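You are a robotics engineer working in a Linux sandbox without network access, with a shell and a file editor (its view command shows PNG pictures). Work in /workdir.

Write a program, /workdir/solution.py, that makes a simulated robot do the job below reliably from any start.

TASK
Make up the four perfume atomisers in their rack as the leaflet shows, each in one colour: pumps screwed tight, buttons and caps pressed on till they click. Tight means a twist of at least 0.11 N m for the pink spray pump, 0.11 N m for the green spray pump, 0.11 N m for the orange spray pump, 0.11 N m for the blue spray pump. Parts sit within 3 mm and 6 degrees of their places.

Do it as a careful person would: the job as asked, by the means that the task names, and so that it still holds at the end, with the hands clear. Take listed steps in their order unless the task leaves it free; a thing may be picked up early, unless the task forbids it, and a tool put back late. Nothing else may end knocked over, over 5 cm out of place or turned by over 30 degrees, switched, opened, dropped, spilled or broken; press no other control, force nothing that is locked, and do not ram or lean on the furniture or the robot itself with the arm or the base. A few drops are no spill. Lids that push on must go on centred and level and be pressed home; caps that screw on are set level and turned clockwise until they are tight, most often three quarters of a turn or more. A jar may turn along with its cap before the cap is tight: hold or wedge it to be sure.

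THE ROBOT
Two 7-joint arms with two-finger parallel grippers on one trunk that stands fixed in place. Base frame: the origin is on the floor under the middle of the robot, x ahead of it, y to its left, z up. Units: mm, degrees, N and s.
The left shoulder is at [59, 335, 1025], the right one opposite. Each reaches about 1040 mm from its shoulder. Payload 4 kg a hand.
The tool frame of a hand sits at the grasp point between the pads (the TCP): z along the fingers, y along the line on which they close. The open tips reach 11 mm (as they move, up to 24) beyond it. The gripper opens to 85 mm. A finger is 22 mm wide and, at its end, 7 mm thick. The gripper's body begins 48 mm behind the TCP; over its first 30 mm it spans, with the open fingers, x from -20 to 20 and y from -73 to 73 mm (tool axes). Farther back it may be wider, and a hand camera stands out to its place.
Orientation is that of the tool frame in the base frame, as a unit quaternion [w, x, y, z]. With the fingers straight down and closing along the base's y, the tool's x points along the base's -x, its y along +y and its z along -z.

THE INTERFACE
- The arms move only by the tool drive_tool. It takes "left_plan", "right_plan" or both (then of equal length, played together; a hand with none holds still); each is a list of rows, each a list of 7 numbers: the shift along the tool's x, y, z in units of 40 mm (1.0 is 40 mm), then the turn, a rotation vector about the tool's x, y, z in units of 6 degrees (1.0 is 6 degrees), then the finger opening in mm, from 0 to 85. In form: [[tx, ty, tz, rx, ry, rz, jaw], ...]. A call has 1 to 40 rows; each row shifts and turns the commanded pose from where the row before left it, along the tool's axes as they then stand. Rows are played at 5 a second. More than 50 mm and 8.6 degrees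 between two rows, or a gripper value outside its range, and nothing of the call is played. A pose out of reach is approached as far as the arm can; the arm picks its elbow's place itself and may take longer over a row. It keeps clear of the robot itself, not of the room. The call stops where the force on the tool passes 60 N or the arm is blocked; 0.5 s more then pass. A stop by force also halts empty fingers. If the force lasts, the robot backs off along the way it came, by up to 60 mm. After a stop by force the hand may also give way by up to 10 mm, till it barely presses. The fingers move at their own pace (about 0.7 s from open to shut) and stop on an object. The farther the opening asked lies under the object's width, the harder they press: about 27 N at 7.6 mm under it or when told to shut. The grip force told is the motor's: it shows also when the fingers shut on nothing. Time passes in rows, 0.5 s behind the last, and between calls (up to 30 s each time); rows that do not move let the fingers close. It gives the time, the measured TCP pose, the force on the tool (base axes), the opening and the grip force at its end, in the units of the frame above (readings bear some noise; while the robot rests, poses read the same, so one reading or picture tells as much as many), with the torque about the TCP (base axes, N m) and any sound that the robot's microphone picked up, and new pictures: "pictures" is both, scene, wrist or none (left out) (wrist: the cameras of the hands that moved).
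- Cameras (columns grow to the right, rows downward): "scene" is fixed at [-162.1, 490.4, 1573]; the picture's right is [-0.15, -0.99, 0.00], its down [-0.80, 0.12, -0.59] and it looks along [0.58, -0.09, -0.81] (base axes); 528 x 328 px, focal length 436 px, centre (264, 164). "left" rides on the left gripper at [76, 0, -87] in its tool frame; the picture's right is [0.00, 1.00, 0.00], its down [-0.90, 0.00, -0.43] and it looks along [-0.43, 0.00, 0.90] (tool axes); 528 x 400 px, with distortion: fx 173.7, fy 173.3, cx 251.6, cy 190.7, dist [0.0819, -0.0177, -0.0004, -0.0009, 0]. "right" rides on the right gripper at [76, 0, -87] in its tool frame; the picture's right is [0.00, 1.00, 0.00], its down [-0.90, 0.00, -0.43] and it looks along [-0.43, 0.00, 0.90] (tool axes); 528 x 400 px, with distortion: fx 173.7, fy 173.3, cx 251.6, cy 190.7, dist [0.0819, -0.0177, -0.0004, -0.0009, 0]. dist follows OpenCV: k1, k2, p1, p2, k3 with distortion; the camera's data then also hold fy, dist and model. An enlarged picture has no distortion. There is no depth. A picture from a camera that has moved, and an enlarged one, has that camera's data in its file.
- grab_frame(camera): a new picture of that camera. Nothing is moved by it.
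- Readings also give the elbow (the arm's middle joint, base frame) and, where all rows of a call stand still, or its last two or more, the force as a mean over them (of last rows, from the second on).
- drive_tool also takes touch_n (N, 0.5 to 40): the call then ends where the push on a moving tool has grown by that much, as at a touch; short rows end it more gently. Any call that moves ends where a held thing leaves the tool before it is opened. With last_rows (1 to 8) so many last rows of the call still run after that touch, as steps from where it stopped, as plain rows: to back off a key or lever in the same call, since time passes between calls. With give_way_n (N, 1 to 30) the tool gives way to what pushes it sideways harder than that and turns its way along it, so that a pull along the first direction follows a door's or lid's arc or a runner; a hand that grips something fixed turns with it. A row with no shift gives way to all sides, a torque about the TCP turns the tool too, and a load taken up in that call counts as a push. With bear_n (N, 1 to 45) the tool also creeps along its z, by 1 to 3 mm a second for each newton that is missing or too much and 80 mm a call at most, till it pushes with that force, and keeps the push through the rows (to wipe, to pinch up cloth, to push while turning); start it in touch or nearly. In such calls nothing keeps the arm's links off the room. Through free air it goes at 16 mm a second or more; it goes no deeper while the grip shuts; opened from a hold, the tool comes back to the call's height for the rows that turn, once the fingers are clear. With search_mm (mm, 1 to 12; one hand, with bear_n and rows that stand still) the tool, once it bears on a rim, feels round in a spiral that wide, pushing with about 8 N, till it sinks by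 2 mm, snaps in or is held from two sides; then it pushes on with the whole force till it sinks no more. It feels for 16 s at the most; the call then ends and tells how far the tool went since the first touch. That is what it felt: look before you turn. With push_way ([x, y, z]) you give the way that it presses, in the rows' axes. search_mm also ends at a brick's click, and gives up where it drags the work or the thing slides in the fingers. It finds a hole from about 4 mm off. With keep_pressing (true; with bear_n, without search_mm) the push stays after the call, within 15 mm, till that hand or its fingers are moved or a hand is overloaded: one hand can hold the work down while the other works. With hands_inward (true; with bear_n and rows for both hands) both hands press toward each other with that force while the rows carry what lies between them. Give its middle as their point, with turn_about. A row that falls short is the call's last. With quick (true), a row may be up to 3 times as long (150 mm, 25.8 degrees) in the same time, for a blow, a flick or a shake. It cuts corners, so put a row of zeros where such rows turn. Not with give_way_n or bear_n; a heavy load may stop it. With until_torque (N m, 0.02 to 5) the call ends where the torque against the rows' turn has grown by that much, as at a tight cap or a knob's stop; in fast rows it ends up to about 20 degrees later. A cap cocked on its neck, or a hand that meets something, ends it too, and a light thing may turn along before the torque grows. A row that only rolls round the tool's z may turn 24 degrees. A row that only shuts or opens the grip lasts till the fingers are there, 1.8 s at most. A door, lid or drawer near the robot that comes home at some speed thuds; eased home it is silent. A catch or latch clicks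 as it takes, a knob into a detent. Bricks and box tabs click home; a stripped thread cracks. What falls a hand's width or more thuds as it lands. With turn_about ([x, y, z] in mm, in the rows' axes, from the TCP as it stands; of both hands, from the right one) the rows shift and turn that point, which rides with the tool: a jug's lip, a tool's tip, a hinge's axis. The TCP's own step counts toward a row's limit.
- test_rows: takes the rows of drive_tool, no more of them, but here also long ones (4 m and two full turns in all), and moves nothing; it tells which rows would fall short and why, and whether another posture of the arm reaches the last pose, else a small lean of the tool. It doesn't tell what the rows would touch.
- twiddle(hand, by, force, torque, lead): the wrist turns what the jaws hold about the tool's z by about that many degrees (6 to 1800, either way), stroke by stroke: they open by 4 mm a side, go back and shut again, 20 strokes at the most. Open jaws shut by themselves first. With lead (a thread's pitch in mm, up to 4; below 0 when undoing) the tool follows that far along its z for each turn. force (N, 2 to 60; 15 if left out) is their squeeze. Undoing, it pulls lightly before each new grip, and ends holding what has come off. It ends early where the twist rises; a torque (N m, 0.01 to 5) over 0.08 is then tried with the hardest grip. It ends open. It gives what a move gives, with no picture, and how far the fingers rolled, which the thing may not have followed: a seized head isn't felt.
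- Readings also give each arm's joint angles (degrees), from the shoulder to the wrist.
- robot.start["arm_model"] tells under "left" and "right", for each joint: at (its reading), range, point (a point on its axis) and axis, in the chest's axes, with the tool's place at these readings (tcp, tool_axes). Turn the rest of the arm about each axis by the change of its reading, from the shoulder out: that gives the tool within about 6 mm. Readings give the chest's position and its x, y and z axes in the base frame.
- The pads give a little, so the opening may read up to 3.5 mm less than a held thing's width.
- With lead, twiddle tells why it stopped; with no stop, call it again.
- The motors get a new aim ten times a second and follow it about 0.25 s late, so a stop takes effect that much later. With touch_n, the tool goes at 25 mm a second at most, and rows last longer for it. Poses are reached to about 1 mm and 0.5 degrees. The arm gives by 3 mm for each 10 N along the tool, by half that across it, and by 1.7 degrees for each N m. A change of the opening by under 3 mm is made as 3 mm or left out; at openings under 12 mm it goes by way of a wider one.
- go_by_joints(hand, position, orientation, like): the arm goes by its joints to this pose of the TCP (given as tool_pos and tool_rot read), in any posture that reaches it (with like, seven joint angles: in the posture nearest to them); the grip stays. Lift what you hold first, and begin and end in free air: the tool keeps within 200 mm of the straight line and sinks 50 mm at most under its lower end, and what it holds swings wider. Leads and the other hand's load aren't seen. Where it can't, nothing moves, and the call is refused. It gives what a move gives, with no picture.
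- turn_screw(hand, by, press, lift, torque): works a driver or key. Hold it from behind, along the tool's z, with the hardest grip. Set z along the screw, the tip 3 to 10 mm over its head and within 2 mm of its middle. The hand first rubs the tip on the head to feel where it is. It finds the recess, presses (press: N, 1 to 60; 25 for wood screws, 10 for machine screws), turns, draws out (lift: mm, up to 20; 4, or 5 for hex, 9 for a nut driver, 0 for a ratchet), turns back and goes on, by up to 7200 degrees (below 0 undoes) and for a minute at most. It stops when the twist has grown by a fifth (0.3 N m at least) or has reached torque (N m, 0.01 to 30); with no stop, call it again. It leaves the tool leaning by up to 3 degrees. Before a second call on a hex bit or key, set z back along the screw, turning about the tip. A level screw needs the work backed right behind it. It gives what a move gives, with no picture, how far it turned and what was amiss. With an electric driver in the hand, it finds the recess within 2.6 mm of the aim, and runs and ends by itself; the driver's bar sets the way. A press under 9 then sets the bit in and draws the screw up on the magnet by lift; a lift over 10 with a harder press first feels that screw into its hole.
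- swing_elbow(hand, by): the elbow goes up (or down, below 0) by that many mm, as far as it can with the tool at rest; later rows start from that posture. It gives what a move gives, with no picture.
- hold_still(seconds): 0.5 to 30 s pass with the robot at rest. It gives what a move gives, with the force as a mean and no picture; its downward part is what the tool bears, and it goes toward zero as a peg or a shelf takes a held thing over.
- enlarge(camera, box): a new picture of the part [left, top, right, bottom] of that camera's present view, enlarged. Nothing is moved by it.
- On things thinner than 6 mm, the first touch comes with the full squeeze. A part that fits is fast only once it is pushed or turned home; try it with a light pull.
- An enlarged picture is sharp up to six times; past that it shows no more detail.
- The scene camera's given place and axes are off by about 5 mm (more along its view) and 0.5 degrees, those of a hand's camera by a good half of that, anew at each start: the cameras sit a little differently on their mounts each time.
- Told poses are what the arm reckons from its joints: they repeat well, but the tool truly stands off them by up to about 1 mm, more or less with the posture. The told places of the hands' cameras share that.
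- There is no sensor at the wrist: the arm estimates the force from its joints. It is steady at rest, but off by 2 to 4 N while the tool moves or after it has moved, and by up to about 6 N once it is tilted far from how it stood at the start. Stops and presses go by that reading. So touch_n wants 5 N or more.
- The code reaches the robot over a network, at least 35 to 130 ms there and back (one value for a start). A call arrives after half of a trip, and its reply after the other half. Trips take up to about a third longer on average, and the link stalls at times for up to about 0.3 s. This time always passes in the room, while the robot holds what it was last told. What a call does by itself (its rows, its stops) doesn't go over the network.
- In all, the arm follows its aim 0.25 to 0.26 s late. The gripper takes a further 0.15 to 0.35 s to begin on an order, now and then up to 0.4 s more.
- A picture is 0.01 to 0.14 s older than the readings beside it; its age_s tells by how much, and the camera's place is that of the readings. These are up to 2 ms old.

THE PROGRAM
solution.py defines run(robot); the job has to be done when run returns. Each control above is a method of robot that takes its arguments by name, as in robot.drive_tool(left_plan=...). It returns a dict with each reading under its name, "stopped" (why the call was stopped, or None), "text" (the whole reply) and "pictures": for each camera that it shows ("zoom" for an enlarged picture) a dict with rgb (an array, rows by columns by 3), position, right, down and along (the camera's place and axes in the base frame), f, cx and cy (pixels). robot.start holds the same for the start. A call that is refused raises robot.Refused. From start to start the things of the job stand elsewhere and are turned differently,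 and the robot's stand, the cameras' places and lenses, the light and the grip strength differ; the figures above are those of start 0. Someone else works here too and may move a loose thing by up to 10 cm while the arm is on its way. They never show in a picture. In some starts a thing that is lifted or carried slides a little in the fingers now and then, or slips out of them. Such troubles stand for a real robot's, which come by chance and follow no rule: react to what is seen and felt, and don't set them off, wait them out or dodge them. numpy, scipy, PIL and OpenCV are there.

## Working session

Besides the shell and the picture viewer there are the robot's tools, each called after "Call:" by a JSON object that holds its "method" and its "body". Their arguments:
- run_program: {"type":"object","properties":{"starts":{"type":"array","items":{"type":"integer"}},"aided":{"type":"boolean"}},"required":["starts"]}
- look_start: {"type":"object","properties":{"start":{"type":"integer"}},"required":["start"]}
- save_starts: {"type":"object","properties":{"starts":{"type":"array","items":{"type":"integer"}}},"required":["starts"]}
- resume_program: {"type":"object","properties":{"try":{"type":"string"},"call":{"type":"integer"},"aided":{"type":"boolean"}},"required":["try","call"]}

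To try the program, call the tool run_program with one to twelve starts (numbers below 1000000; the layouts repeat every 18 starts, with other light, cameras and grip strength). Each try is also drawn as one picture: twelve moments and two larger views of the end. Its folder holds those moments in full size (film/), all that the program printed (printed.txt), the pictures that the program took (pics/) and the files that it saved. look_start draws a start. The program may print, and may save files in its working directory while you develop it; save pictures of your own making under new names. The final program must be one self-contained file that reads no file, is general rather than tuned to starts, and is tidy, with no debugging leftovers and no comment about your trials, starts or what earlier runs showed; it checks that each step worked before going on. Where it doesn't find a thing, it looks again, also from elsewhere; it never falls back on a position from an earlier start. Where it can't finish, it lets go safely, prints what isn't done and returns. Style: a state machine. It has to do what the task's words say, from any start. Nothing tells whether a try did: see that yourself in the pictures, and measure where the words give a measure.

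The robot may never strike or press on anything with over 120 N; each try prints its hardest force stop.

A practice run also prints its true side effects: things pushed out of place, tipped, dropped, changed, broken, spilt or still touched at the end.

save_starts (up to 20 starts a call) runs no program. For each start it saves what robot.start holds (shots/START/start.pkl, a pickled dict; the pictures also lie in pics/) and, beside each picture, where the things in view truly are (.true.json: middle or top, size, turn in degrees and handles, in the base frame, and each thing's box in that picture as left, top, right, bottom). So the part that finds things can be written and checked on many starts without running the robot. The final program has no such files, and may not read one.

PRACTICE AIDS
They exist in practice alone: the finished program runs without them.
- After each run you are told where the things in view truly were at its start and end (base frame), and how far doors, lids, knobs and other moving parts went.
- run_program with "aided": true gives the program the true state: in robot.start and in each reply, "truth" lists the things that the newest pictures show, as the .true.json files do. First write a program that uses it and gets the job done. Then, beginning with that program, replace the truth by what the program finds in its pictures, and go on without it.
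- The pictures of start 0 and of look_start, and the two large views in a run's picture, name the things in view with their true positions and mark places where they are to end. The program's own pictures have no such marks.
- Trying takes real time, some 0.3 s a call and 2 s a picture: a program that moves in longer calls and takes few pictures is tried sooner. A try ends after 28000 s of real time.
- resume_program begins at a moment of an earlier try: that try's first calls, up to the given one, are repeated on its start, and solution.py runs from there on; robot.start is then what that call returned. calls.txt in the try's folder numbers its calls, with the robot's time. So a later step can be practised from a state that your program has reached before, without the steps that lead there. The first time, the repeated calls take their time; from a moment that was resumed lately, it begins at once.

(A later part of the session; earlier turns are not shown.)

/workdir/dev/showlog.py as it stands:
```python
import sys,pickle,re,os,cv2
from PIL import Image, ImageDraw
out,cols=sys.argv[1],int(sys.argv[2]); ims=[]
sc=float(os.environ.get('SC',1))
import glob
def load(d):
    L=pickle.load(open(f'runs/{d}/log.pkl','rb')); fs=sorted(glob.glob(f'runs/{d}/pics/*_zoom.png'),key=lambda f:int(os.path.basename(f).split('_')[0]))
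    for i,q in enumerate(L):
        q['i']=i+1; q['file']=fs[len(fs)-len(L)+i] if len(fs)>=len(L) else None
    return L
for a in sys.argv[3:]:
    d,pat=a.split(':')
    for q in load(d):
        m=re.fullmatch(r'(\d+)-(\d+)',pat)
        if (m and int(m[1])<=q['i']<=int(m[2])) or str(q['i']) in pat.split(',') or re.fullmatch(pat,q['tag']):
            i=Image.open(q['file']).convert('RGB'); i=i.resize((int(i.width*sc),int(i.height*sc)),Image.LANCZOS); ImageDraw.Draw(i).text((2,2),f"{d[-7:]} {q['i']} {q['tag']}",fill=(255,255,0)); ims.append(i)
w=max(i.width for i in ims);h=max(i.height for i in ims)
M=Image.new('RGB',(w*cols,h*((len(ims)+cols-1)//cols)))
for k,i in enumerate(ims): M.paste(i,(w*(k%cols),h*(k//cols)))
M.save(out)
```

```bash
cd /workdir; SC=0.6 python3 dev/showlog.py dev/a.png 4 '015_start1:138-141' '015_start2:243-246' '015_start1:119-122' '015_start0:insert_pink_cap' '015_start0:insert_pink_pump'
```

```text
(no output)
```

View /workdir/dev/a.png

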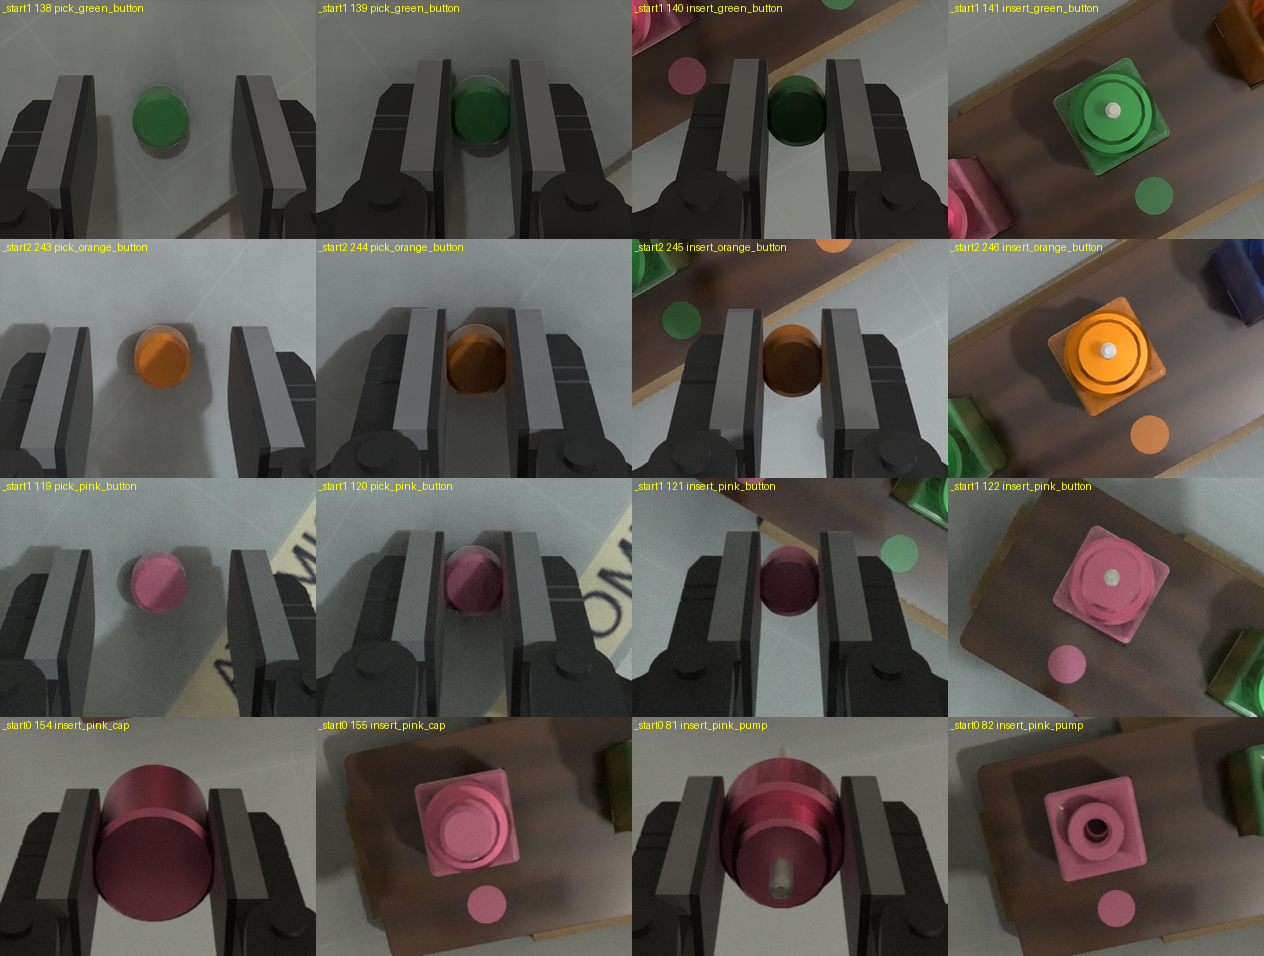

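```bash
cd /workdir && wc -l src/* && cat src/10_base* src/15_shapes* src/20_arm*
```

```text
  120 src/10_base.py
  181 src/15_shapes.py
  226 src/20_arm.py
  139 src/30_view.py
   97 src/35_fit.py
   89 src/40_bench.py
  208 src/50_find.py
  131 src/60_pilot.py
  241 src/65_plan.py
  442 src/70_job.py
 1874 total
"""Make up four perfume atomisers in their rack: vials, then pumps, then buttons, then caps.

Units are mm, degrees and newtons. A pose is a 4 x 4 matrix in the robot's base frame.
"""
import itertools
import math
from collections import Counter
from dataclasses import dataclass, replace
from enum import Enum, auto
from functools import cached_property, lru_cache

import cv2
import numpy as np
from scipy.ndimage import gaussian_filter1d, maximum_filter1d
from scipy.spatial.transform import Rotation

UP = np.array([0.0, 0.0, 1.0])


class Setback(Exception):
    """A step did not work; the state machine decides how to go on."""


# ---------------------------------------------------------------- geometry

def shift(x=0.0, y=0.0, z=0.0):
    pose = np.eye(4)
    pose[:3, 3] = x, y, z
    return pose


def turn(axis, degrees):
    i, j = {"x": (1, 2), "y": (2, 0), "z": (0, 1)}[axis]
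    c, s = math.cos(math.radians(degrees)), math.sin(math.radians(degrees))
    pose = np.eye(4)
    pose[i, i], pose[i, j], pose[j, i], pose[j, j] = c, -s, s, c
    return pose


def twist(move):
    """The pose for three shifts and a rotation vector."""
    pose = shift(*move[:3])
    pose[:3, :3] = cv2.Rodrigues(np.radians(np.asarray(move[3:6], float)))[0]
    return pose


def inverse(pose):
    result = np.eye(4)
    result[:3, :3] = pose[:3, :3].T
    result[:3, 3] = -pose[:3, :3].T @ pose[:3, 3]
    return result


def apply(pose, points):
    return np.asarray(points, float) @ pose[:3, :3].T + pose[:3, 3]


def rotation_vector(matrix):
    return np.degrees(Rotation.from_matrix(matrix[:3, :3]).as_rotvec())


def unit(vectors):
    vectors = np.asarray(vectors, float)
    return vectors / np.maximum(np.linalg.norm(vectors, axis=-1, keepdims=True), 1e-9)


def heading(vector):
    return math.degrees(math.atan2(vector[1], vector[0]))


def toward(degrees):
    return np.array([math.cos(math.radians(degrees)), math.sin(math.radians(degrees)), 0.0])


def wrap(degrees):
    return (degrees + 180.0) % 360.0 - 180.0


def angle_between(a, b):
    return math.degrees(math.acos(np.clip(unit(a) @ unit(b), -1.0, 1.0)))


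def apart(a, b):
    """The level distance between two points."""
    return math.hypot(a[0] - b[0], a[1] - b[1])


def lifted(pose, height):
    return shift(z=height) @ pose


def at_height(pose, z):
    return lifted(pose, z - pose[2, 3])


def turned_about(point, degrees, pose):
    """The pose after a turn about the upright line through a point."""
    return shift(*point) @ turn("z", degrees) @ shift(*-point) @ pose


def hand_pose(point, yaw, lean):
    """Fingers down, camera toward `yaw`; `lean` swings the fingers toward `yaw` and the camera up."""
    return shift(*point) @ turn("z", yaw) @ turn("x", 180) @ turn("y", lean)


def hand_angles(pose):
    """The yaw and the lean of a hand."""
    yaw = heading(pose[:3, 1]) + 90.0
    return yaw, math.degrees(math.atan2(pose[:3, 2] @ toward(yaw), -pose[2, 2]))


def between(start, end, step=30.0, spin=0.0):
    """Evenly spaced poses from after `start` up to `end`, which turn by `spin` about the vertical on the way."""
    offset = end[:3, 3] - start[:3, 3]
    tilt = rotation_vector(inverse(start) @ turn("z", -spin) @ end)
    count = max(1, math.ceil(max(np.linalg.norm(offset) / step, math.hypot(spin, *tilt) / 7.5) - 1e-6))
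    return [shift(*(offset * share)) @ turned_about(start[:3, 3], spin * share, start) @ twist([0, 0, 0, *(tilt * share)])
            for share in np.arange(1, count + 1) / count]


# ---------------------------------------------------------------- shapes

@dataclass(eq=False)
class Solid:
    """A prism along z with a rounded rectangle for its section and bevelled ends."""

    half_x: float
    half_y: float
    corner: float
    bottom: float
    top: float
    bevel: float = 0.0
    x: float = 0.0
    y: float = 0.0

    def __post_init__(self):
        angles = np.radians(np.arange(0, 360, 10) + 5.0)
        outward = np.column_stack([np.cos(angles), np.sin(angles)])
        core = np.sign(outward) * [self.half_x - self.corner, self.half_y - self.corner] + [self.x, self.y]
        rings = ((self.bottom, self.bevel), (self.bottom + self.bevel, 0.0),
                 (self.top - self.bevel, 0.0), (self.top, self.bevel))
        self.cloud = np.vstack([np.column_stack([core + outward * (self.corner - inset), np.full(len(core), z)])
                                for z, inset in rings])
        self.corners = np.array(list(itertools.product(*zip(self.cloud.min(axis=0), self.cloud.max(axis=0)))))

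    def raised(self, height):
        return replace(self, bottom=self.bottom + height, top=self.top + height)

    def side_distance(self, points):
        flat = np.abs(points[..., :2] - [self.x, self.y]) - [self.half_x - self.corner, self.half_y - self.corner]
        return np.linalg.norm(np.maximum(flat, 0), axis=-1) + np.minimum(flat.max(axis=-1), 0) - self.corner

    def distance(self, points):
        """Signed distance of points that are given in the solid's frame."""
        side = self.side_distance(points)
        end = np.abs(points[..., 2] - (self.top + self.bottom) / 2) - (self.top - self.bottom) / 2
        return np.hypot(np.maximum(side, 0), np.maximum(end, 0)) + np.minimum(np.maximum(side, end), 0)


def cylinder(radius, bottom, top, bevel=0.0, x=0.0, y=0.0):
    return Solid(radius, radius, radius, bottom, top, bevel, x, y)


def block(half_x, half_y, bottom, top, x=0.0, y=0.0):
    return Solid(half_x, half_y, 0.5, bottom, top, 0.0, x, y)


@dataclass(eq=False)
class Kind:
    """A kind of part. Its origin lies in the middle of its bottom, its front faces -y."""

    name: str
    coloured: list
    white: list
    pinch: float             # the height at which the fingers take it
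    mouth: float             # the height, over the vial's bottom, at which it meets what takes it
    seat: float              # the height, over the vial's bottom, at which it ends
    rests: float = 0.0       # how far over its seat it rests until it is fastened
    mark: tuple = ()         # height and half size of the white mark on its front
    bare: float = 0.0        # a height at which its front has no mark

    @property
    def solids(self):
        return self.coloured + self.white

    @property
    def radius(self):
        return self.coloured[0].half_x

    @property
    def height(self):
        return self.coloured[-1].top

    @cached_property
    def cloud(self):
        return np.vstack([solid.cloud for solid in self.solids])


VIAL = Kind("vial", [Solid(13.9, 13.9, 2.0, 0.0, 50.3, 2.0), cylinder(8.5, 50.3, 60.0, 0.3)], [],
            pinch=40.0, mouth=18.0, seat=0.0, mark=(28.0, 6.0), bare=44.0)
PUMP = Kind("pump", [cylinder(12.5, 0.0, 15.0, 1.0), cylinder(9.0, 15.0, 23.0, 0.5)],
            [cylinder(2.0, 23.0, 31.0, 0.4), cylinder(3.0, -10.0, 0.0), cylinder(1.5, -40.0, -10.0)],
            pinch=10.0, mouth=100.0, seat=50.3, rests=5.7)
BUTTON = Kind("button", [cylinder(6.35, 0.0, 11.0, 0.8)], [],
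              pinch=9.0, mouth=81.3, seat=75.0, rests=1.0, mark=(7.7, 0.7), bare=3.5)
CAP = Kind("cap", [cylinder(12.4, 0.0, 27.0, 0.8)], [],
           pinch=18.0, mouth=86.0, seat=65.3, rests=2.0)
KINDS = (VIAL, PUMP, BUTTON, CAP)    # in the leaflet's order
UPRIGHT, LYING, INVERTED = 0, 90, 180    # a part's stance is the angle of its axis from the vertical


@dataclass(eq=False)
class Part:
    colour: str
    kind: Kind
    pose: np.ndarray
    score: float = 1.0       # how well it matched the picture
    detail: float = 0.0      # the pixels for each millimetre in that picture
    faced: bool = False      # whether the pose tells where its front is

    def __str__(self):
        return f"{self.colour} {self.kind.name}"

    @property
    def middle(self):
        return apply(self.pose, [0, 0, self.kind.height / 2])

    @property
    def stance(self):
        return 90 * round(angle_between(self.pose[:3, 2], UP) / 90)

    @property
    def bodies(self):
        return [(solid, self.pose) for solid in self.kind.solids]

    @property
    def clouds(self):
        return [apply(self.pose, solid.cloud) for solid in self.kind.coloured]


def resting(kind, stance, point, yaw):
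    """The pose of a part that rests on a point; if it lies, its top points toward `yaw`."""
    height = kind.radius if stance == LYING else kind.height / 2
    return shift(*point) @ shift(z=height) @ turn("z", yaw) @ turn("y", stance) @ shift(z=-kind.height / 2)


def reversed_pose(part):
    """The pose at which a part fills the same space with its ends swapped."""
    return part.pose @ shift(z=part.kind.height) @ turn("x", 180)


CAMERA = shift(76, 0, -87) @ turn("y", -25.5) @ turn("z", 90)    # in the tool frame
PAD = Solid(11.0, 19.0, 5.0, 0.0, 6.5)
PINCH = 16.0    # how far beyond the tool's centre the pads take a part
OPEN = 85.0


def tip_reach(gap):
    """How far the finger tips stand beyond the tool's centre at this opening."""
    return math.sqrt(57.5 ** 2 - (gap / 2 - 5.7) ** 2) - 33.0


def pad_clouds(gap):
    x, along, out = PAD.cloud.T
    return [np.column_stack([x, side * (gap / 2 + out), along - PAD.half_y + tip_reach(gap)]) for side in (1, -1)]


def finger_sections(gap):
    """Sections of a finger from its tip to the gripper's body: half width, inner y, outer y and z."""
    half, tip = gap / 2, tip_reach(gap)
    return np.array([(11, half, half + 7.5, tip), (11, half, half + 8, tip - 5), (12, half, half + 15, tip - 7),
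                     (12, half, half + 15, tip - 35), (17, half, half + 32, tip - 39),
                     (20, max(half - 15, 0), half / 3 + 60, -47), (20, 0, half / 3 + 60, -48), (20, 0, 73, -80)])


def finger_clouds(gap):
    """Convex pieces, in the tool frame, that cover the fingers."""
    rings = [np.array([[x, y, z] for x in (-width, width) for y in (inner, outer)])
             for width, inner, outer, z in finger_sections(gap)]
    return [np.vstack(pair) * [1, side, 1] for pair in zip(rings, rings[1:]) for side in (1, -1)]


def grid(xs, ys, zs, spacing):
    """Points that fill a box which is given by three ranges."""
    axes = [np.linspace(low, high, math.ceil(abs(high - low) / spacing) + 1) for low, high in (xs, ys, zs)]
    return np.array(list(itertools.product(*axes)))


@lru_cache(maxsize=None)
def hand_cloud(gap):
    """Points, in the tool frame, on everything of a hand that could hit something."""
    pieces, sections = [], finger_sections(gap)
    for near, far in zip(sections, sections[1:]):
        for width, inner, outer, z in np.linspace(near, far, math.ceil((near[3] - far[3]) / 9), endpoint=False):
            pieces += [grid((-width, width), (side * inner, side * outer), (z, z), 11.0) for side in (1, -1)]
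    pieces += [grid((40, 104), (-17, 17), (-80, -118), 13.0), grid((-55, -30), (-17, 17), (-78, -118), 13.0)]
    for radius, z in [(41, -80), (41, -98), (41, -120)] + [(55, z) for z in range(-150, -380, -25)]:
        pieces.append(np.array([radius * toward(angle) + [0, 0, z] for angle in range(0, 360, 20)]))
    return np.vstack(pieces)


# ---------------------------------------------------------------- arms

ROW_UNITS = np.array([40.0, 40.0, 40.0, 6.0, 6.0, 6.0])


class Chain:
    """Kinematics of one arm, built from the robot's own arm model."""

    ELBOW_SWINGS = (-50, -35, -20, 0, 20, 35, 50)

    def __init__(self, model, chest):
        points = np.array(model["point"], float)
        axes = unit(model["axis"])
        tool = shift(*model["tcp"])
        tool[:3, :3] = Rotation.from_matrix(np.array(model["tool_axes"], float).T).as_matrix()
        for i, reading in enumerate(model["at"]):
            back = shift(*points[i]) @ twist([0, 0, 0, *(-axes[i] * reading)]) @ shift(*-points[i])
            points[i + 1:] = apply(back, points[i + 1:])
            axes[i + 1:] = axes[i + 1:] @ back[:3, :3].T
            tool = back @ tool
        self.points, self.axes, self.tool = points + chest, axes, shift(*chest) @ tool
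        self.limits = np.array(model["range"], float)
        self.limits[3, 1] += 6.0    # the elbow's bend follows from the pose, so it needs no room for doubt
        self.signs = np.sign(axes.sum(axis=1))
        self.shoulder = np.array([*self.points[0, :2], self.points[1, 2]])
        self.upper = points[3, 2] - points[1, 2]
        self.fore = points[5, 2] - points[3, 2]
        self.hand = tool[2, 3] - points[5, 2]

    def forward(self, joints):
        """The tool's pose and the Jacobian."""
        rotation, origin = np.eye(3), np.zeros(3)
        axes, points = np.empty((7, 3)), np.empty((7, 3))
        for i, angle in enumerate(np.radians(joints)):
            axes[i], points[i] = rotation @ self.axes[i], rotation @ self.points[i] + origin
            step = cv2.Rodrigues(axes[i] * angle)[0]
            rotation, origin = step @ rotation, step @ (origin - points[i]) + points[i]
        pose = np.eye(4)
        pose[:3, :3], pose[:3, 3] = rotation @ self.tool[:3, :3], rotation @ self.tool[:3, 3] + origin
        return pose, np.vstack([np.cross(axes, pose[:3, 3] - points).T, axes.T])

    def wrist(self, pose):
        return pose[:3, 3] - self.hand * pose[:3, 2]

    def slack(self, pose):
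        """How much farther the arm could stretch, or fold, at a tool pose."""
        span = math.dist(self.wrist(pose), self.shoulder)
        return min(self.upper + self.fore - span, span - 275.0)

    def margin(self, joints, jacobian=None):
        """Roughly the degrees to the nearest joint limit, singular posture or hanging elbow."""
        jacobian = self.forward(joints)[1] if jacobian is None else jacobian
        weakest = np.linalg.svd(jacobian / np.array([[500.0]] * 3 + [[1.0]] * 3), compute_uv=False)[-1]
        return min((joints - self.limits[:, 0]).min(), (self.limits[:, 1] - joints).min(),
                   300.0 * weakest - 5.0, 100.0 - abs(joints[1]))

    def postures(self, pose):
        """Approximate elbow-up joint angles for a pose, the most comfortable first."""
        if self.slack(pose) < 2.0:
            return []
        reach = self.wrist(pose) - self.shoulder
        span, along = np.linalg.norm(reach), unit(reach)
        foot = (self.upper ** 2 - self.fore ** 2 + span ** 2) / (2 * span)
        above = unit(UP - along * along[2])
        found = []
        for swing in self.ELBOW_SWINGS:
            out = cv2.Rodrigues(along * math.radians(swing))[0] @ above
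            elbow = along * foot + out * math.sqrt(self.upper ** 2 - foot ** 2)
            frame, angles = np.eye(3), []
            for link, sense in ((elbow, np.sign(elbow[:2] @ reach[:2])), (reach - elbow, 1), (pose[:3, 2], 1)):
                local = frame.T @ link
                angles += [heading(sense * local), sense * angle_between(local, UP)]
                frame = frame @ (turn("z", angles[-2]) @ turn("y", angles[-1]))[:3, :3]
            angles.append(heading((frame.T @ pose[:3, :3] @ self.tool[:3, :3].T)[:, 0]))
            joints = np.array(angles) * self.signs
            margin = self.margin(joints)
            if margin > 3.0:
                found.append((min(margin, 20.0) - 0.25 * abs(swing), joints))
        return [joints for _, joints in sorted(found, key=lambda item: -item[0])]

    def follow(self, joints, poses):
        """The joints after the controller has tracked these poses, and their least margin on the way."""
        joints, least = np.array(joints, float), 90.0
        for goal in poses:
            for _ in range(2):
                pose, jacobian = self.forward(joints)
                spin = cv2.Rodrigues(goal[:3, :3] @ pose[:3, :3].T)[0].ravel()
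                error = np.concatenate([goal[:3, 3] - pose[:3, 3], spin])
                joints += np.degrees(jacobian.T @ np.linalg.solve(jacobian @ jacobian.T + 1e-9 * np.eye(6), error))
            least = min(least, self.margin(joints, jacobian))
            if least < -10.0:
                break
        return joints, least


class Arm:
    """One arm with its gripper and camera; keeps track of the pose that it was last told."""

    def __init__(self, robot, side, readings):
        self.robot, self.side, self.readings = robot, side, readings
        self.chain = Chain(robot.start["arm_model"][side], np.array(robot.start["chest position"], float))
        self.aim = self.pose
        self.jaw = min(OPEN, self.gap)
        self.camera_errors = []
        self.sounds = ""

    def read(self, name):
        return self.readings[f"{self.side}_{name}"]

    @property
    def pose(self):
        w, x, y, z = self.read("tool_rot")
        pose = shift(*self.read("tool_pos"))
        pose[:3, :3] = Rotation.from_quat([x, y, z, w]).as_matrix()
        return pose

    @property
    def joints(self):
        return np.array(self.read("joint angles"), float)

    @property
    def gap(self):
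        return float(self.read("finger_gap"))

    @property
    def force(self):
        return np.array(self.read("ft_force"), float)

    @property
    def camera_error(self):
        return np.median(self.camera_errors, axis=0) if self.camera_errors else np.zeros(3)

    def call(self, control, **arguments):
        try:
            reply = getattr(self.robot, control)(**arguments)
        except self.robot.Refused as refusal:
            raise Setback(f"{control} was refused: {refusal}") from refusal
        self.readings.update(reply)
        self.sounds += "".join(line for line in reply["text"].splitlines() if line.startswith("heard"))
        return reply

    def play(self, poses, **options):
        """Play one row for each pose. Returns why the arm stopped, or None."""
        for first in range(0, len(poses), 40):
            rows = []
            for pose in poses[first:first + 40]:
                step = inverse(self.aim) @ pose
                move = np.r_[step[:3, 3].round(1), rotation_vector(step).round(2)]    # the controller's resolution
                rows.append([*(move / ROW_UNITS).tolist(), float(self.jaw)])
                self.aim = self.aim @ twist(move)
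            stopped = self.call("drive_tool", **{f"{self.side}_plan": rows}, **options)["stopped"]
            if stopped:
                self.aim = self.pose
                return stopped
        return None

    def move(self, poses):
        """Play poses through free air, and check that the hand arrived."""
        stopped = self.play(poses)
        if stopped:
            raise Setback(f"the {self.side} arm was stopped: {stopped}")
        if self.is_off(2.5, 1.0):
            self.rest()
        if self.is_off(2.5, 1.0):
            self.aim = self.pose
            if self.play(between(self.aim, poses[-1])) or self.is_off(3.0, 1.5):
                self.aim = self.pose
                raise Setback(f"the {self.side} arm fell short")

    def line(self, pose, step=30.0):
        self.move(between(self.aim, pose, step))

    def lower(self, pose, step, touch):
        """Go down to a pose until something is touched; returns by how much the hand stayed above it."""
        self.play(between(self.aim, pose, step), touch_n=touch)
        return self.pose[2, 3] - pose[2, 3]

    def press(self, force, **options):
        """Press straight down with a force."""
        self.play([self.aim] * 8, bear_n=force, push_way=(-UP @ self.aim[:3, :3]).tolist(), **options)
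        self.aim = self.pose

    def is_off(self, length, angle):
        error = inverse(self.aim) @ self.pose
        return np.linalg.norm(error[:3, 3]) > length or np.linalg.norm(rotation_vector(error)) > angle

    def swing(self, pose, joints):
        """Go by the joints to a pose, in a chosen posture."""
        x, y, z, w = Rotation.from_matrix(pose[:3, :3]).as_quat().tolist()
        reply = self.call("go_by_joints", hand=self.side, position=pose[:3, 3].tolist(),
                          orientation=[w, x, y, z], like=np.asarray(joints).tolist())
        self.aim = pose
        if reply["stopped"] or self.is_off(2.0, 1.0):
            self.aim = self.pose
        if reply["stopped"]:
            raise Setback(f"the {self.side} arm was stopped: {reply['stopped']}")

    def grip(self, opening):
        self.jaw = opening
        self.play([self.aim])

    def holds(self, width):
        return self.jaw < self.gap and -4.0 < self.gap - width < 2.5

    def rest(self, seconds=0.5):
        self.call("hold_still", seconds=seconds)

    def view(self, box):
        """An enlarged picture of a part of the hand camera's view."""
        picture = self.call("enlarge", camera=self.side, box=[int(round(v)) for v in box])["pictures"]["zoom"]
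        return View(picture, self)

    def view_of(self, point, radius):
        """An enlarged picture that shows everything within `radius` of a point."""
        lens = self.robot.start["pictures"][self.side]
        x, y, depth = apply(inverse(self.pose @ CAMERA), point)
        square = (x * x + y * y) / depth ** 2
        scale = lens["f"] * (1 + lens["dist"][0] * square + lens["dist"][1] * square ** 2) / depth
        rows, columns = lens["rgb"].shape[:2]
        height = np.clip(scale * radius * math.sqrt(1 + square), rows / 12, rows / 2)
        width = height * columns / rows
        u = np.clip(lens["cx"] + scale * x, width, columns - width)
        v = np.clip(lens["cy"] + scale * y, height, rows - height)
        return self.view([u - width, v - height, u + width, v + height])
```

```bash
cd /workdir && cat src/70_job*
```

```text
# ---------------------------------------------------------------- the job

MOST_SETBACKS = 8
MOST_LOOKS = 16
SURVEYS = (((-330, 0, 330), -130), ((430, 150, -150, -430), -30), ((-480, -240, 0, 240, 480), -190))    # eyes' x and y
THREAD_PITCH = 2.0
TIGHT_TORQUE = 0.25    # well over the 0.11 N m asked for, and over the noise of the reading


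class State(Enum):
    FIND_RACK = auto()
    SURVEY = auto()
    CHOOSE = auto()
    SEEK = auto()
    FACE = auto()
    PICK = auto()
    SET_DOWN = auto()
    INSERT = auto()
    SCREW = auto()
    PRESS = auto()
    CHECK = auto()
    RECOVER = auto()
    FINISH = auto()


@dataclass(eq=False)
class Step:
    """One part that has to go into the rack."""

    kind: Kind
    colour: str
    setbacks: int = 0
    looks: int = 0
    trouble: str = "it was not begun"
    turned: float = 0.0          # how far a pump has been screwed
    top_way: np.ndarray = None   # where the top of a part points that was laid down


class Job:
    """The state machine: each state has a method of its name, which returns the next state."""

    def __init__(self, robot):
        readings = dict(robot.start)
        self.robot = robot
        self.arms = [Arm(robot, side, readings) for side in ("left", "right")]
        self.bench = Bench(np.eye(4))
        self.pilot = Pilot(self.arms, self.bench)
        self.planner = Planner(self.pilot, self.bench)
        self.steps = [Step(kind, colour) for kind in KINDS for colour in COLOURS]
        self.step = self.steps[0]
        self.surveys = 0
        self.part = None       # the part of the present step, once it is found
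        self.transfer = None   # its trip, while a hand holds it
        self.at_pick = None    # how it looked in the hand before it was lifted

    def run(self):
        state = State.FIND_RACK
        while state is not None:
            try:
                state = getattr(self, state.name.lower())()
            except Setback as setback:
                print(f"{self.step.colour} {self.step.kind.name}, {state.name}: {setback}")
                self.step.setbacks += 1
                self.step.trouble = str(setback)
                state = State.RECOVER

    # ------------------------------------------------------------ looking

    def look(self, point, offset):
        """Bring a camera to look at a point, and check it against its finger tips while it is new."""
        arm = self.pilot.look_from(point, np.asarray(offset, float))
        if arm is not None and len(arm.camera_errors) < 5:
            error = camera_offset(arm.view_of(apply(arm.pose, [0, 0, -5]), 48.0))
            if error is not None:
                arm.camera_errors.append(arm.camera_error + error)
        return arm

    def find_rack(self):
        views = [View(self.robot.start["pictures"]["scene"])]
        views += [arm.view_of(arm.pose[:3, 3], math.inf) for arm in self.arms]
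        guesses = sorted((guess for view in views for guess in guess_racks(view)), key=lambda guess: -guess[0])
        ahead = heading(sum(arm.pose[:3, 3] for arm in self.arms))
        around = [turn("z", ahead + angle - 90) @ shift(0, 680, USUAL_BOARD_HEIGHT) for angle in (0, 25, -25, 50, -50)]
        for self.bench.pose in [pose for _, pose in guesses[:1]] + around:
            middle = apply(self.bench.pose, [0, RACK.y, RACK.top])
            arm = self.look(middle, self.bench.pose[:3, :3] @ [0, -100, 330])
            score, pose = max(guess_racks(arm.view_of(middle, 240.0)) if arm else [], key=lambda guess: guess[0], default=(0, None))
            if score > 5.2 and self.measure_rack(pose):
                self.steps.sort(key=lambda step: (KINDS.index(step.kind), self.bench.colours.index(step.colour)))
                return State.SURVEY
        raise Setback("the rack was not found")

    def measure_rack(self, pose):
        """Take the rack's place, height and colours from close by; returns whether they were clear."""
        self.bench.pose = pose
        middle = apply(pose, [0, RACK.y, RACK.top])
        arm = self.look(middle, 215.0 * UP)
        if arm is None:
            return False
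        view = arm.view_of(middle, 105.0)
        pose = slide_onto_edges(view, DOTS + RIMS, pose, 8.0)
        pose, support = fit(view, DOTS + RIMS, pose, shift(*middle), [5, 5, 10, 0, 0, 2], (3.0, 2.0, 1.2, 0.8, 0.8))
        self.bench.pose, self.bench.colours = pose, dot_colours(view, pose) if support > 0.5 else None
        return bool(self.bench.colours)

    def survey(self):
        places, eye_y = SURVEYS[self.surveys % len(SURVEYS)]
        self.surveys += 1
        for x in places:
            point = apply(self.bench.pose, [x, -20, 0])
            arm = self.look(point, self.bench.pose[:3, :3] @ [0, eye_y + 20, 370])
            if arm is not None:
                take_in(arm.view_of(point, 225.0), self.bench)
        return State.CHOOSE

    def choose(self):
        """Take up the next step in the leaflet's order; one that gives trouble waits for the others of its kind."""
        lost = {step.colour for step in self.steps if step.setbacks >= MOST_SETBACKS or step.looks >= MOST_LOOKS}
        steps = [step for step in self.steps if step.colour not in lost]
        if not steps:
            return State.FINISH
        if not self.bench.colours:
            return State.FIND_RACK
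        self.step = min(steps, key=lambda step: (KINDS.index(step.kind), step.setbacks // 3))
        self.part = next((part for part in self.bench.atomiser(self.step.colour) if part.kind is self.step.kind), None)
        return State.SEEK if self.part is None else self.fastening()

    def fastening(self):
        return {VIAL: State.CHECK, PUMP: State.SCREW}.get(self.step.kind, State.PRESS)

    def seek(self):
        """Look closely at where the part was last seen, or at a doubtful thing of its colour."""
        step, bench = self.step, self.bench
        step.looks += 1
        step.trouble = "it was not found"
        doubtful = [part for part in bench.loose if part.colour == step.colour and part.detail < 3.0 and part.score < 0.75]
        guess = bench.find(step.colour, step.kind) or min(doubtful, key=lambda part: part.score, default=None)
        if guess is None:
            return State.SURVEY
        arm = self.look(guess.middle, 175.0 * UP)
        bench.forget(guess)
        if arm is None:
            raise Setback("no camera gets over it")
        take_in(arm.view_of(guess.middle, 125.0), bench)
        near = [part for part in bench.loose if part.colour == step.colour and apart(part.middle, guess.middle) < 35.0]
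        for part in near:
            bench.forget(part)
        take_in(arm.view_of(near[-1].middle if near else guess.middle, 42.0), bench)
        self.part = bench.find(step.colour, step.kind)
        found = self.part is not None and self.part.detail > 3.0 and apart(self.part.middle, guess.middle) < 45.0
        return State.FACE if found else State.CHOOSE

    def face(self):
        """Find out which end of a lying part is its top, or where a standing part has its label or nozzle."""
        part, step = self.part, self.step
        if part.stance == LYING and len(part.kind.coloured) == 1:
            if step.top_way is not None:
                backward = part.pose[:3, 2] @ step.top_way < 0
            else:
                backward = part.kind is BUTTON and points_backward(self.pilot.out[0].view_of(part.middle, 20.0), part)
            part.pose = reversed_pose(part) if backward else part.pose
        elif part.stance == UPRIGHT and part.kind.mark:
            front = self.find_front(part)
            part.faced = front is not None
            part.pose = part.pose @ turn("z", front or 0.0)
        return State.PICK

    def find_front(self, part):
        """Look at a standing part from its sides; returns the turn from its pose to its true front, or None."""
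        turns = list(range(0, 360, 90 if part.kind is VIAL else 4))
        unseen, found, others = set(turns), None, self.bench.obstacles([part])
        mark = apply(part.pose, [0, 0, part.kind.mark[0]])
        offsets = [130.0 * toward(heading(-part.pose[:3, 1]) + angle) + 155.0 * UP for angle in range(0, 360, 15)]
        for _ in range(12):
            eye = (self.pilot.out[0].pose @ CAMERA)[:3, 3]
            wanted = sorted(unseen) if found is None else [found - 30, found, found + 30]
            worth = [len(open_sides(part, mark + offset, wanted, others)) / len(wanted) for offset in offsets]
            best = max(range(len(offsets)), key=lambda i: worth[i] - apart(mark + offsets[i], eye) / 3000)
            offset = offsets.pop(best)
            if not worth[best]:
                break
            if self.pilot.vantage(self.pilot.out[0], mark, offset) is None:
                continue
            view = self.look(mark, offset).view_of(part.middle, 0.7 * part.kind.height)
            seen = replace(part, pose=slide_onto_edges(view, part.kind.coloured, part.pose, 4.0, others))
            if settle(view, seen, others) < 0.35 or colour_share(view, seen) < 0.25:
                raise Setback("it is no longer where it was")
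            shown = open_sides(seen, view.eye, turns, others)
            unseen -= set(shown)
            angle = find_mark(view, seen, shown)
            found = found if angle is None else angle
            if found is not None:
                front = heading(-part.pose[:3, 1]) + found
                if part.kind is VIAL or angle is None or abs(wrap(front - heading(offset))) < 40.0:
                    return found
            elif len(unseen) <= 1:
                break
        return unseen.pop() if found is None and part.kind is VIAL and len(unseen) == 1 else found

    # ------------------------------------------------------------ carrying

    def pick(self):
        part, bench = self.part, self.bench
        transfer = self.planner.plan(part, 5.0 + 2.0 * self.step.setbacks)
        arm, others = transfer.arm, bench.obstacles([part])
        arm.jaw = transfer.opening
        self.pilot.travel(arm, transfer.hover, then=self.planner.carries(transfer))

        view = arm.view_of(part.middle, 0.6 * part.kind.height + 10.0)
        part.pose = slide_onto_edges(view, part.kind.coloured, part.pose, 4.5, others)
        if settle(view, part, others) < 0.4 or colour_share(view, part) < 0.25:
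            raise Setback("it is no longer where it was")
        arm.line(transfer.hover)
        if arm.lower(transfer.pick, 4.0, 9.0) > 2.0:
            raise Setback("the fingers met something")
        arm.grip(0.0)
        if not arm.holds(transfer.width):
            raise Setback(f"the fingers closed to {arm.gap:.0f} mm")

        bench.forget(part)
        self.transfer = transfer
        transfer.held = inverse(arm.pose) @ part.pose
        self.at_pick = self.held_as_seen()
        arm.line(lifted(arm.aim, 45.0 if part.kind is PUMP and part.stance == UPRIGHT else 20.0), 8.0)
        return State.INSERT if transfer.final else State.SET_DOWN

    def held_as_seen(self):
        """The part's pose in the hand, as a picture shows it."""
        arm, kind, held = self.transfer.arm, self.part.kind, self.transfer.held
        view = arm.view_of(apply(arm.pose @ held, [0, 0, kind.height / 2]), 0.6 * kind.height + 10.0)
        pose, support = fit(view, kind.coloured + kind.white[:1], view.tool @ held, view.tool @ shift(z=PINCH),
                            [2.5, 0.7, 2.5, 0.5, 5.0, 1.0], (3.5, 2.2, 1.2, 0.7, 0.5))
        return inverse(view.tool) @ pose, support

    def check_hold(self):
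        """Make sure that the part is still held, and allow for it if it has slid in the fingers."""
        transfer = self.transfer
        if not transfer.arm.holds(transfer.width):
            raise Setback("it is no longer in the fingers")
        (before, _), (now, support) = self.at_pick, self.held_as_seen()
        slide = now @ inverse(before)
        cloud = transfer.load
        if support > 0.4 and np.linalg.norm(apply(slide, cloud) - cloud, axis=1).max() > 1.5:
            transfer.held, self.at_pick = slide @ transfer.held, (now, support)

    def let_go(self):
        """Open the fingers and lift them off the part."""
        arm, opening = self.transfer.arm, self.transfer.opening
        self.transfer = None
        arm.grip(opening)
        arm.line(lifted(arm.aim, 35.0), 12.0)

    def set_down(self):
        transfer, part = self.transfer, self.part
        arm = transfer.arm
        self.pilot.travel(arm, lifted(transfer.put, 15.0), transfer.load, [[transfer.put]])
        self.check_hold()
        arm.line(lifted(transfer.put, 8.0), 10.0)
        arm.lower(lifted(transfer.put, -0.5), 1.5, 6.0)
        part.pose, part.faced = transfer.goal, False
        self.step.top_way = part.pose[:3, 2] if part.stance == LYING else None
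        self.bench.loose.append(part)
        self.let_go()
        return State.CHOOSE

    def sight_pocket(self, arm, blockers=()):
        """The pose of the present step's vial in the rack, or of its empty pocket, as this arm sees it."""
        bench, colour = self.bench, self.step.colour
        pocket, parts = bench.pocket(colour), bench.atomiser(colour)
        if parts:
            solids = [solid.raised(part.kind.seat) for part in parts for solid in part.kind.coloured + part.kind.white[:1]]
            middle, radius, blockers = apply(pocket, [0, 0, VIAL.height]), 32.0, [*blockers, (RACK, bench.pose)]
            pose = pocket
        else:
            index = bench.colours.index(colour)
            solids, pose = [RIMS[index], DOTS[index]], bench.pose
            middle, radius = apply(pocket, [0, -10, VIAL.mouth]), 42.0
        view = arm.view_of(middle, radius)
        seen = slide_onto_edges(view, solids, pose, 6.0, blockers)
        seen, support = fit(view, solids, seen, shift(*middle), [3, 3, 0, 0, 0, 0.5], blockers=blockers)
        if support < 0.3:
            raise Setback("its place in the rack doesn't look as it should")
        return seen @ inverse(pose) @ pocket

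    def insert(self):
        transfer, part, kind = self.transfer, self.part, self.part.kind
        arm, entry = transfer.arm, kind.mouth - kind.seat
        self.pilot.travel(arm, stood_back(transfer.put, entry + 30.0), transfer.load,
                          [between(stood_back(transfer.put, entry + 30.0), transfer.put)])
        self.check_hold()
        pocket = self.sight_pocket(arm, [(solid, arm.pose @ transfer.held) for solid in kind.solids])
        transfer.goal = shift(*(pocket[:3, 3] - self.bench.pocket(part.colour)[:3, 3])) @ transfer.goal
        arm.move(between(arm.aim, lifted(transfer.put, entry + 20.0), 15.0)
                 + between(lifted(transfer.put, entry + 20.0), lifted(transfer.put, entry + 5.0), 6.0))

        arm.sounds = ""
        for _ in range(3):
            put = shift(*(arm.aim - transfer.put)[:2, 3]) @ transfer.put
            if arm.lower(lifted(put, kind.rests - 1.0), 2.0, 6.0) < 3.5:
                break
            arm.press(7.0, search_mm=3.0)
            if arm.pose[2, 3] - put[2, 3] < kind.rests + 2.0:
                break
        else:
            raise Setback("it doesn't go in")

        part.pose = self.bench.pocket(part.colour) @ shift(z=kind.seat)
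        self.bench.fitted.append(part)
        self.step.turned = 0.0
        if kind in (VIAL, PUMP):
            self.let_go()
        return self.fastening()

    # ------------------------------------------------------------ fastening

    def screw(self):
        """Turn the pump clockwise, stroke by stroke, until it resists twice in a row."""
        step = self.step
        arm, middle, stroke = self.planner.wrench(step.colour)
        axis = self.bench.pocket(step.colour)[:3, 3]
        arm.jaw = 35.0
        sweep = [turned_about(axis, angle, middle) for angle in np.linspace(stroke / 2, -stroke / 2, 9)]
        self.pilot.travel(arm, stood_back(middle, 55.0), then=[sweep[4::-1] + sweep + sweep[::-1]])
        error = self.sight_pocket(arm)[:3, 3] - axis
        axis, first = axis + error, shift(*error) @ lifted(sweep[0], 1.0)
        arm.line(lifted(first, 40.0))
        if arm.lower(first, 4.0, 9.0) > 2.0:
            raise Setback("the fingers met something")

        resisted = 0
        while resisted < 2:
            if step.turned > 1800.0:
                step.turned = 0.0
                raise Setback("it turns without getting tight")
            arm.grip(2 * PUMP.radius - 5.0)
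            if not arm.holds(2 * PUMP.radius):
                arm.grip(35.0)
                arm.line(lifted(arm.aim, 40.0))
                return State.CHECK
            angles = np.linspace(0, -stroke, 13 if step.turned < 850.0 else 21)[1:]
            stopped = arm.play([lifted(turned_about(axis, angle, first), THREAD_PITCH * angle / 360) for angle in angles],
                               until_torque=TIGHT_TORQUE)
            turned = wrap(hand_angles(first)[0] - hand_angles(arm.pose)[0])
            step.turned += turned
            resisted = resisted + 1 if stopped and turned < 25.0 else 0
            arm.grip(35.0)
            if resisted < 2:
                arm.move([turned_about(axis, -angle, first) for angle in np.linspace(turned, 0, math.ceil(abs(turned) / 8) + 1)])
        arm.line(lifted(arm.aim, 40.0), 12.0)
        if step.turned < 800.0:
            raise Setback(f"it jams after {step.turned:.0f} degrees")
        return State.CHECK

    def press(self):
        """Press a button or cap on till it clicks: in the grip if it is still held, else with the finger tips."""
        if self.transfer is not None:
            clicked = self.press_till_click(self.transfer.arm)
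            self.let_go()
            return State.CHECK if clicked else State.PRESS
        arm, middle, _ = self.planner.wrench(self.step.colour)
        arm.jaw = 0.0
        top = self.part.pose[:3, 3] + self.part.kind.height * UP
        push = hand_pose(top, *hand_angles(middle)) @ shift(z=-tip_reach(0.0))
        self.pilot.travel(arm, stood_back(push, 50.0))
        push = shift(*(self.sight_pocket(arm) - self.bench.pocket(self.step.colour))[:3, 3]) @ push
        arm.line(lifted(push, 20.0))
        arm.lower(push, 2.0, 6.0)
        clicked = self.press_till_click(arm)
        arm.line(lifted(arm.aim, 30.0), 12.0)
        if not clicked:
            raise Setback("it doesn't click")
        return State.CHECK

    @staticmethod
    def press_till_click(arm):
        for force in (14.0, 22.0, 30.0, 36.0):
            arm.press(force)
            if "snap" in arm.sounds:
                return True
        return False

    def check(self):
        """Look at the atomiser from the front: the new part has to sit on it, and a vial has to show its label."""
        part, bench = self.part, self.bench
        others = bench.obstacles([part])
        arm = self.look(part.middle, bench.pose[:3, :3] @ [0, -120, 160])
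        if arm is None:
            raise Setback("no camera gets to see it")
        view = arm.view_of(part.middle, 40.0)
        seen = replace(part, pose=slide_onto_edges(view, part.kind.coloured, part.pose, 5.0, others))
        there = settle(view, seen, others) > 0.3 and colour_share(view, seen) > 0.3
        if not there or part.kind is VIAL and find_mark(view, seen, [0]) is None:
            bench.fitted.remove(part)
            bench.loose.append(part)
            raise Setback("it doesn't show its label" if there else "it isn't in its place")
        self.steps.remove(self.step)
        return State.CHOOSE

    # ------------------------------------------------------------ ending

    def recover(self):
        """Put back what is held, and get the hands into free air."""
        transfer, self.transfer = self.transfer, None
        for arm in self.pilot.out:
            try:
                arm.rest()
                arm.aim = arm.pose
                if transfer is not None and self.part not in self.bench.fitted:
                    self.put_back(transfer)
            except Setback as setback:
                print(f"the {self.part} could not be put back: {setback}")
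            try:
                arm.grip(min(max(arm.gap + 10.0, arm.jaw), OPEN))
                arm.play(between(arm.aim, lifted(arm.aim, 40.0), 12.0))
                arm.aim = arm.pose
            except Setback as setback:
                print(setback)
        return State.CHOOSE

    def put_back(self, transfer):
        arm, part = transfer.arm, transfer.part
        if arm.holds(transfer.width):
            self.pilot.travel(arm, lifted(transfer.pick, 48.0), transfer.load, [[transfer.pick]])
            arm.lower(transfer.pick, 3.0, 6.0)
        part.pose, part.faced = arm.pose @ transfer.held, False
        part.pose = set_on(part.kind, part.pose, self.bench.under(part.middle))
        self.bench.loose.append(part)

    def finish(self):
        for arm in list(self.pilot.out):
            try:
                self.pilot.park(arm)
            except Setback as setback:
                print(setback)
        for step in self.steps:
            print(f"Not done: the {step.colour} {step.kind.name}; {step.trouble}.")
        if not self.steps:
            print("All four atomisers are made up.")


def run(robot):
    Job(robot).run()
```

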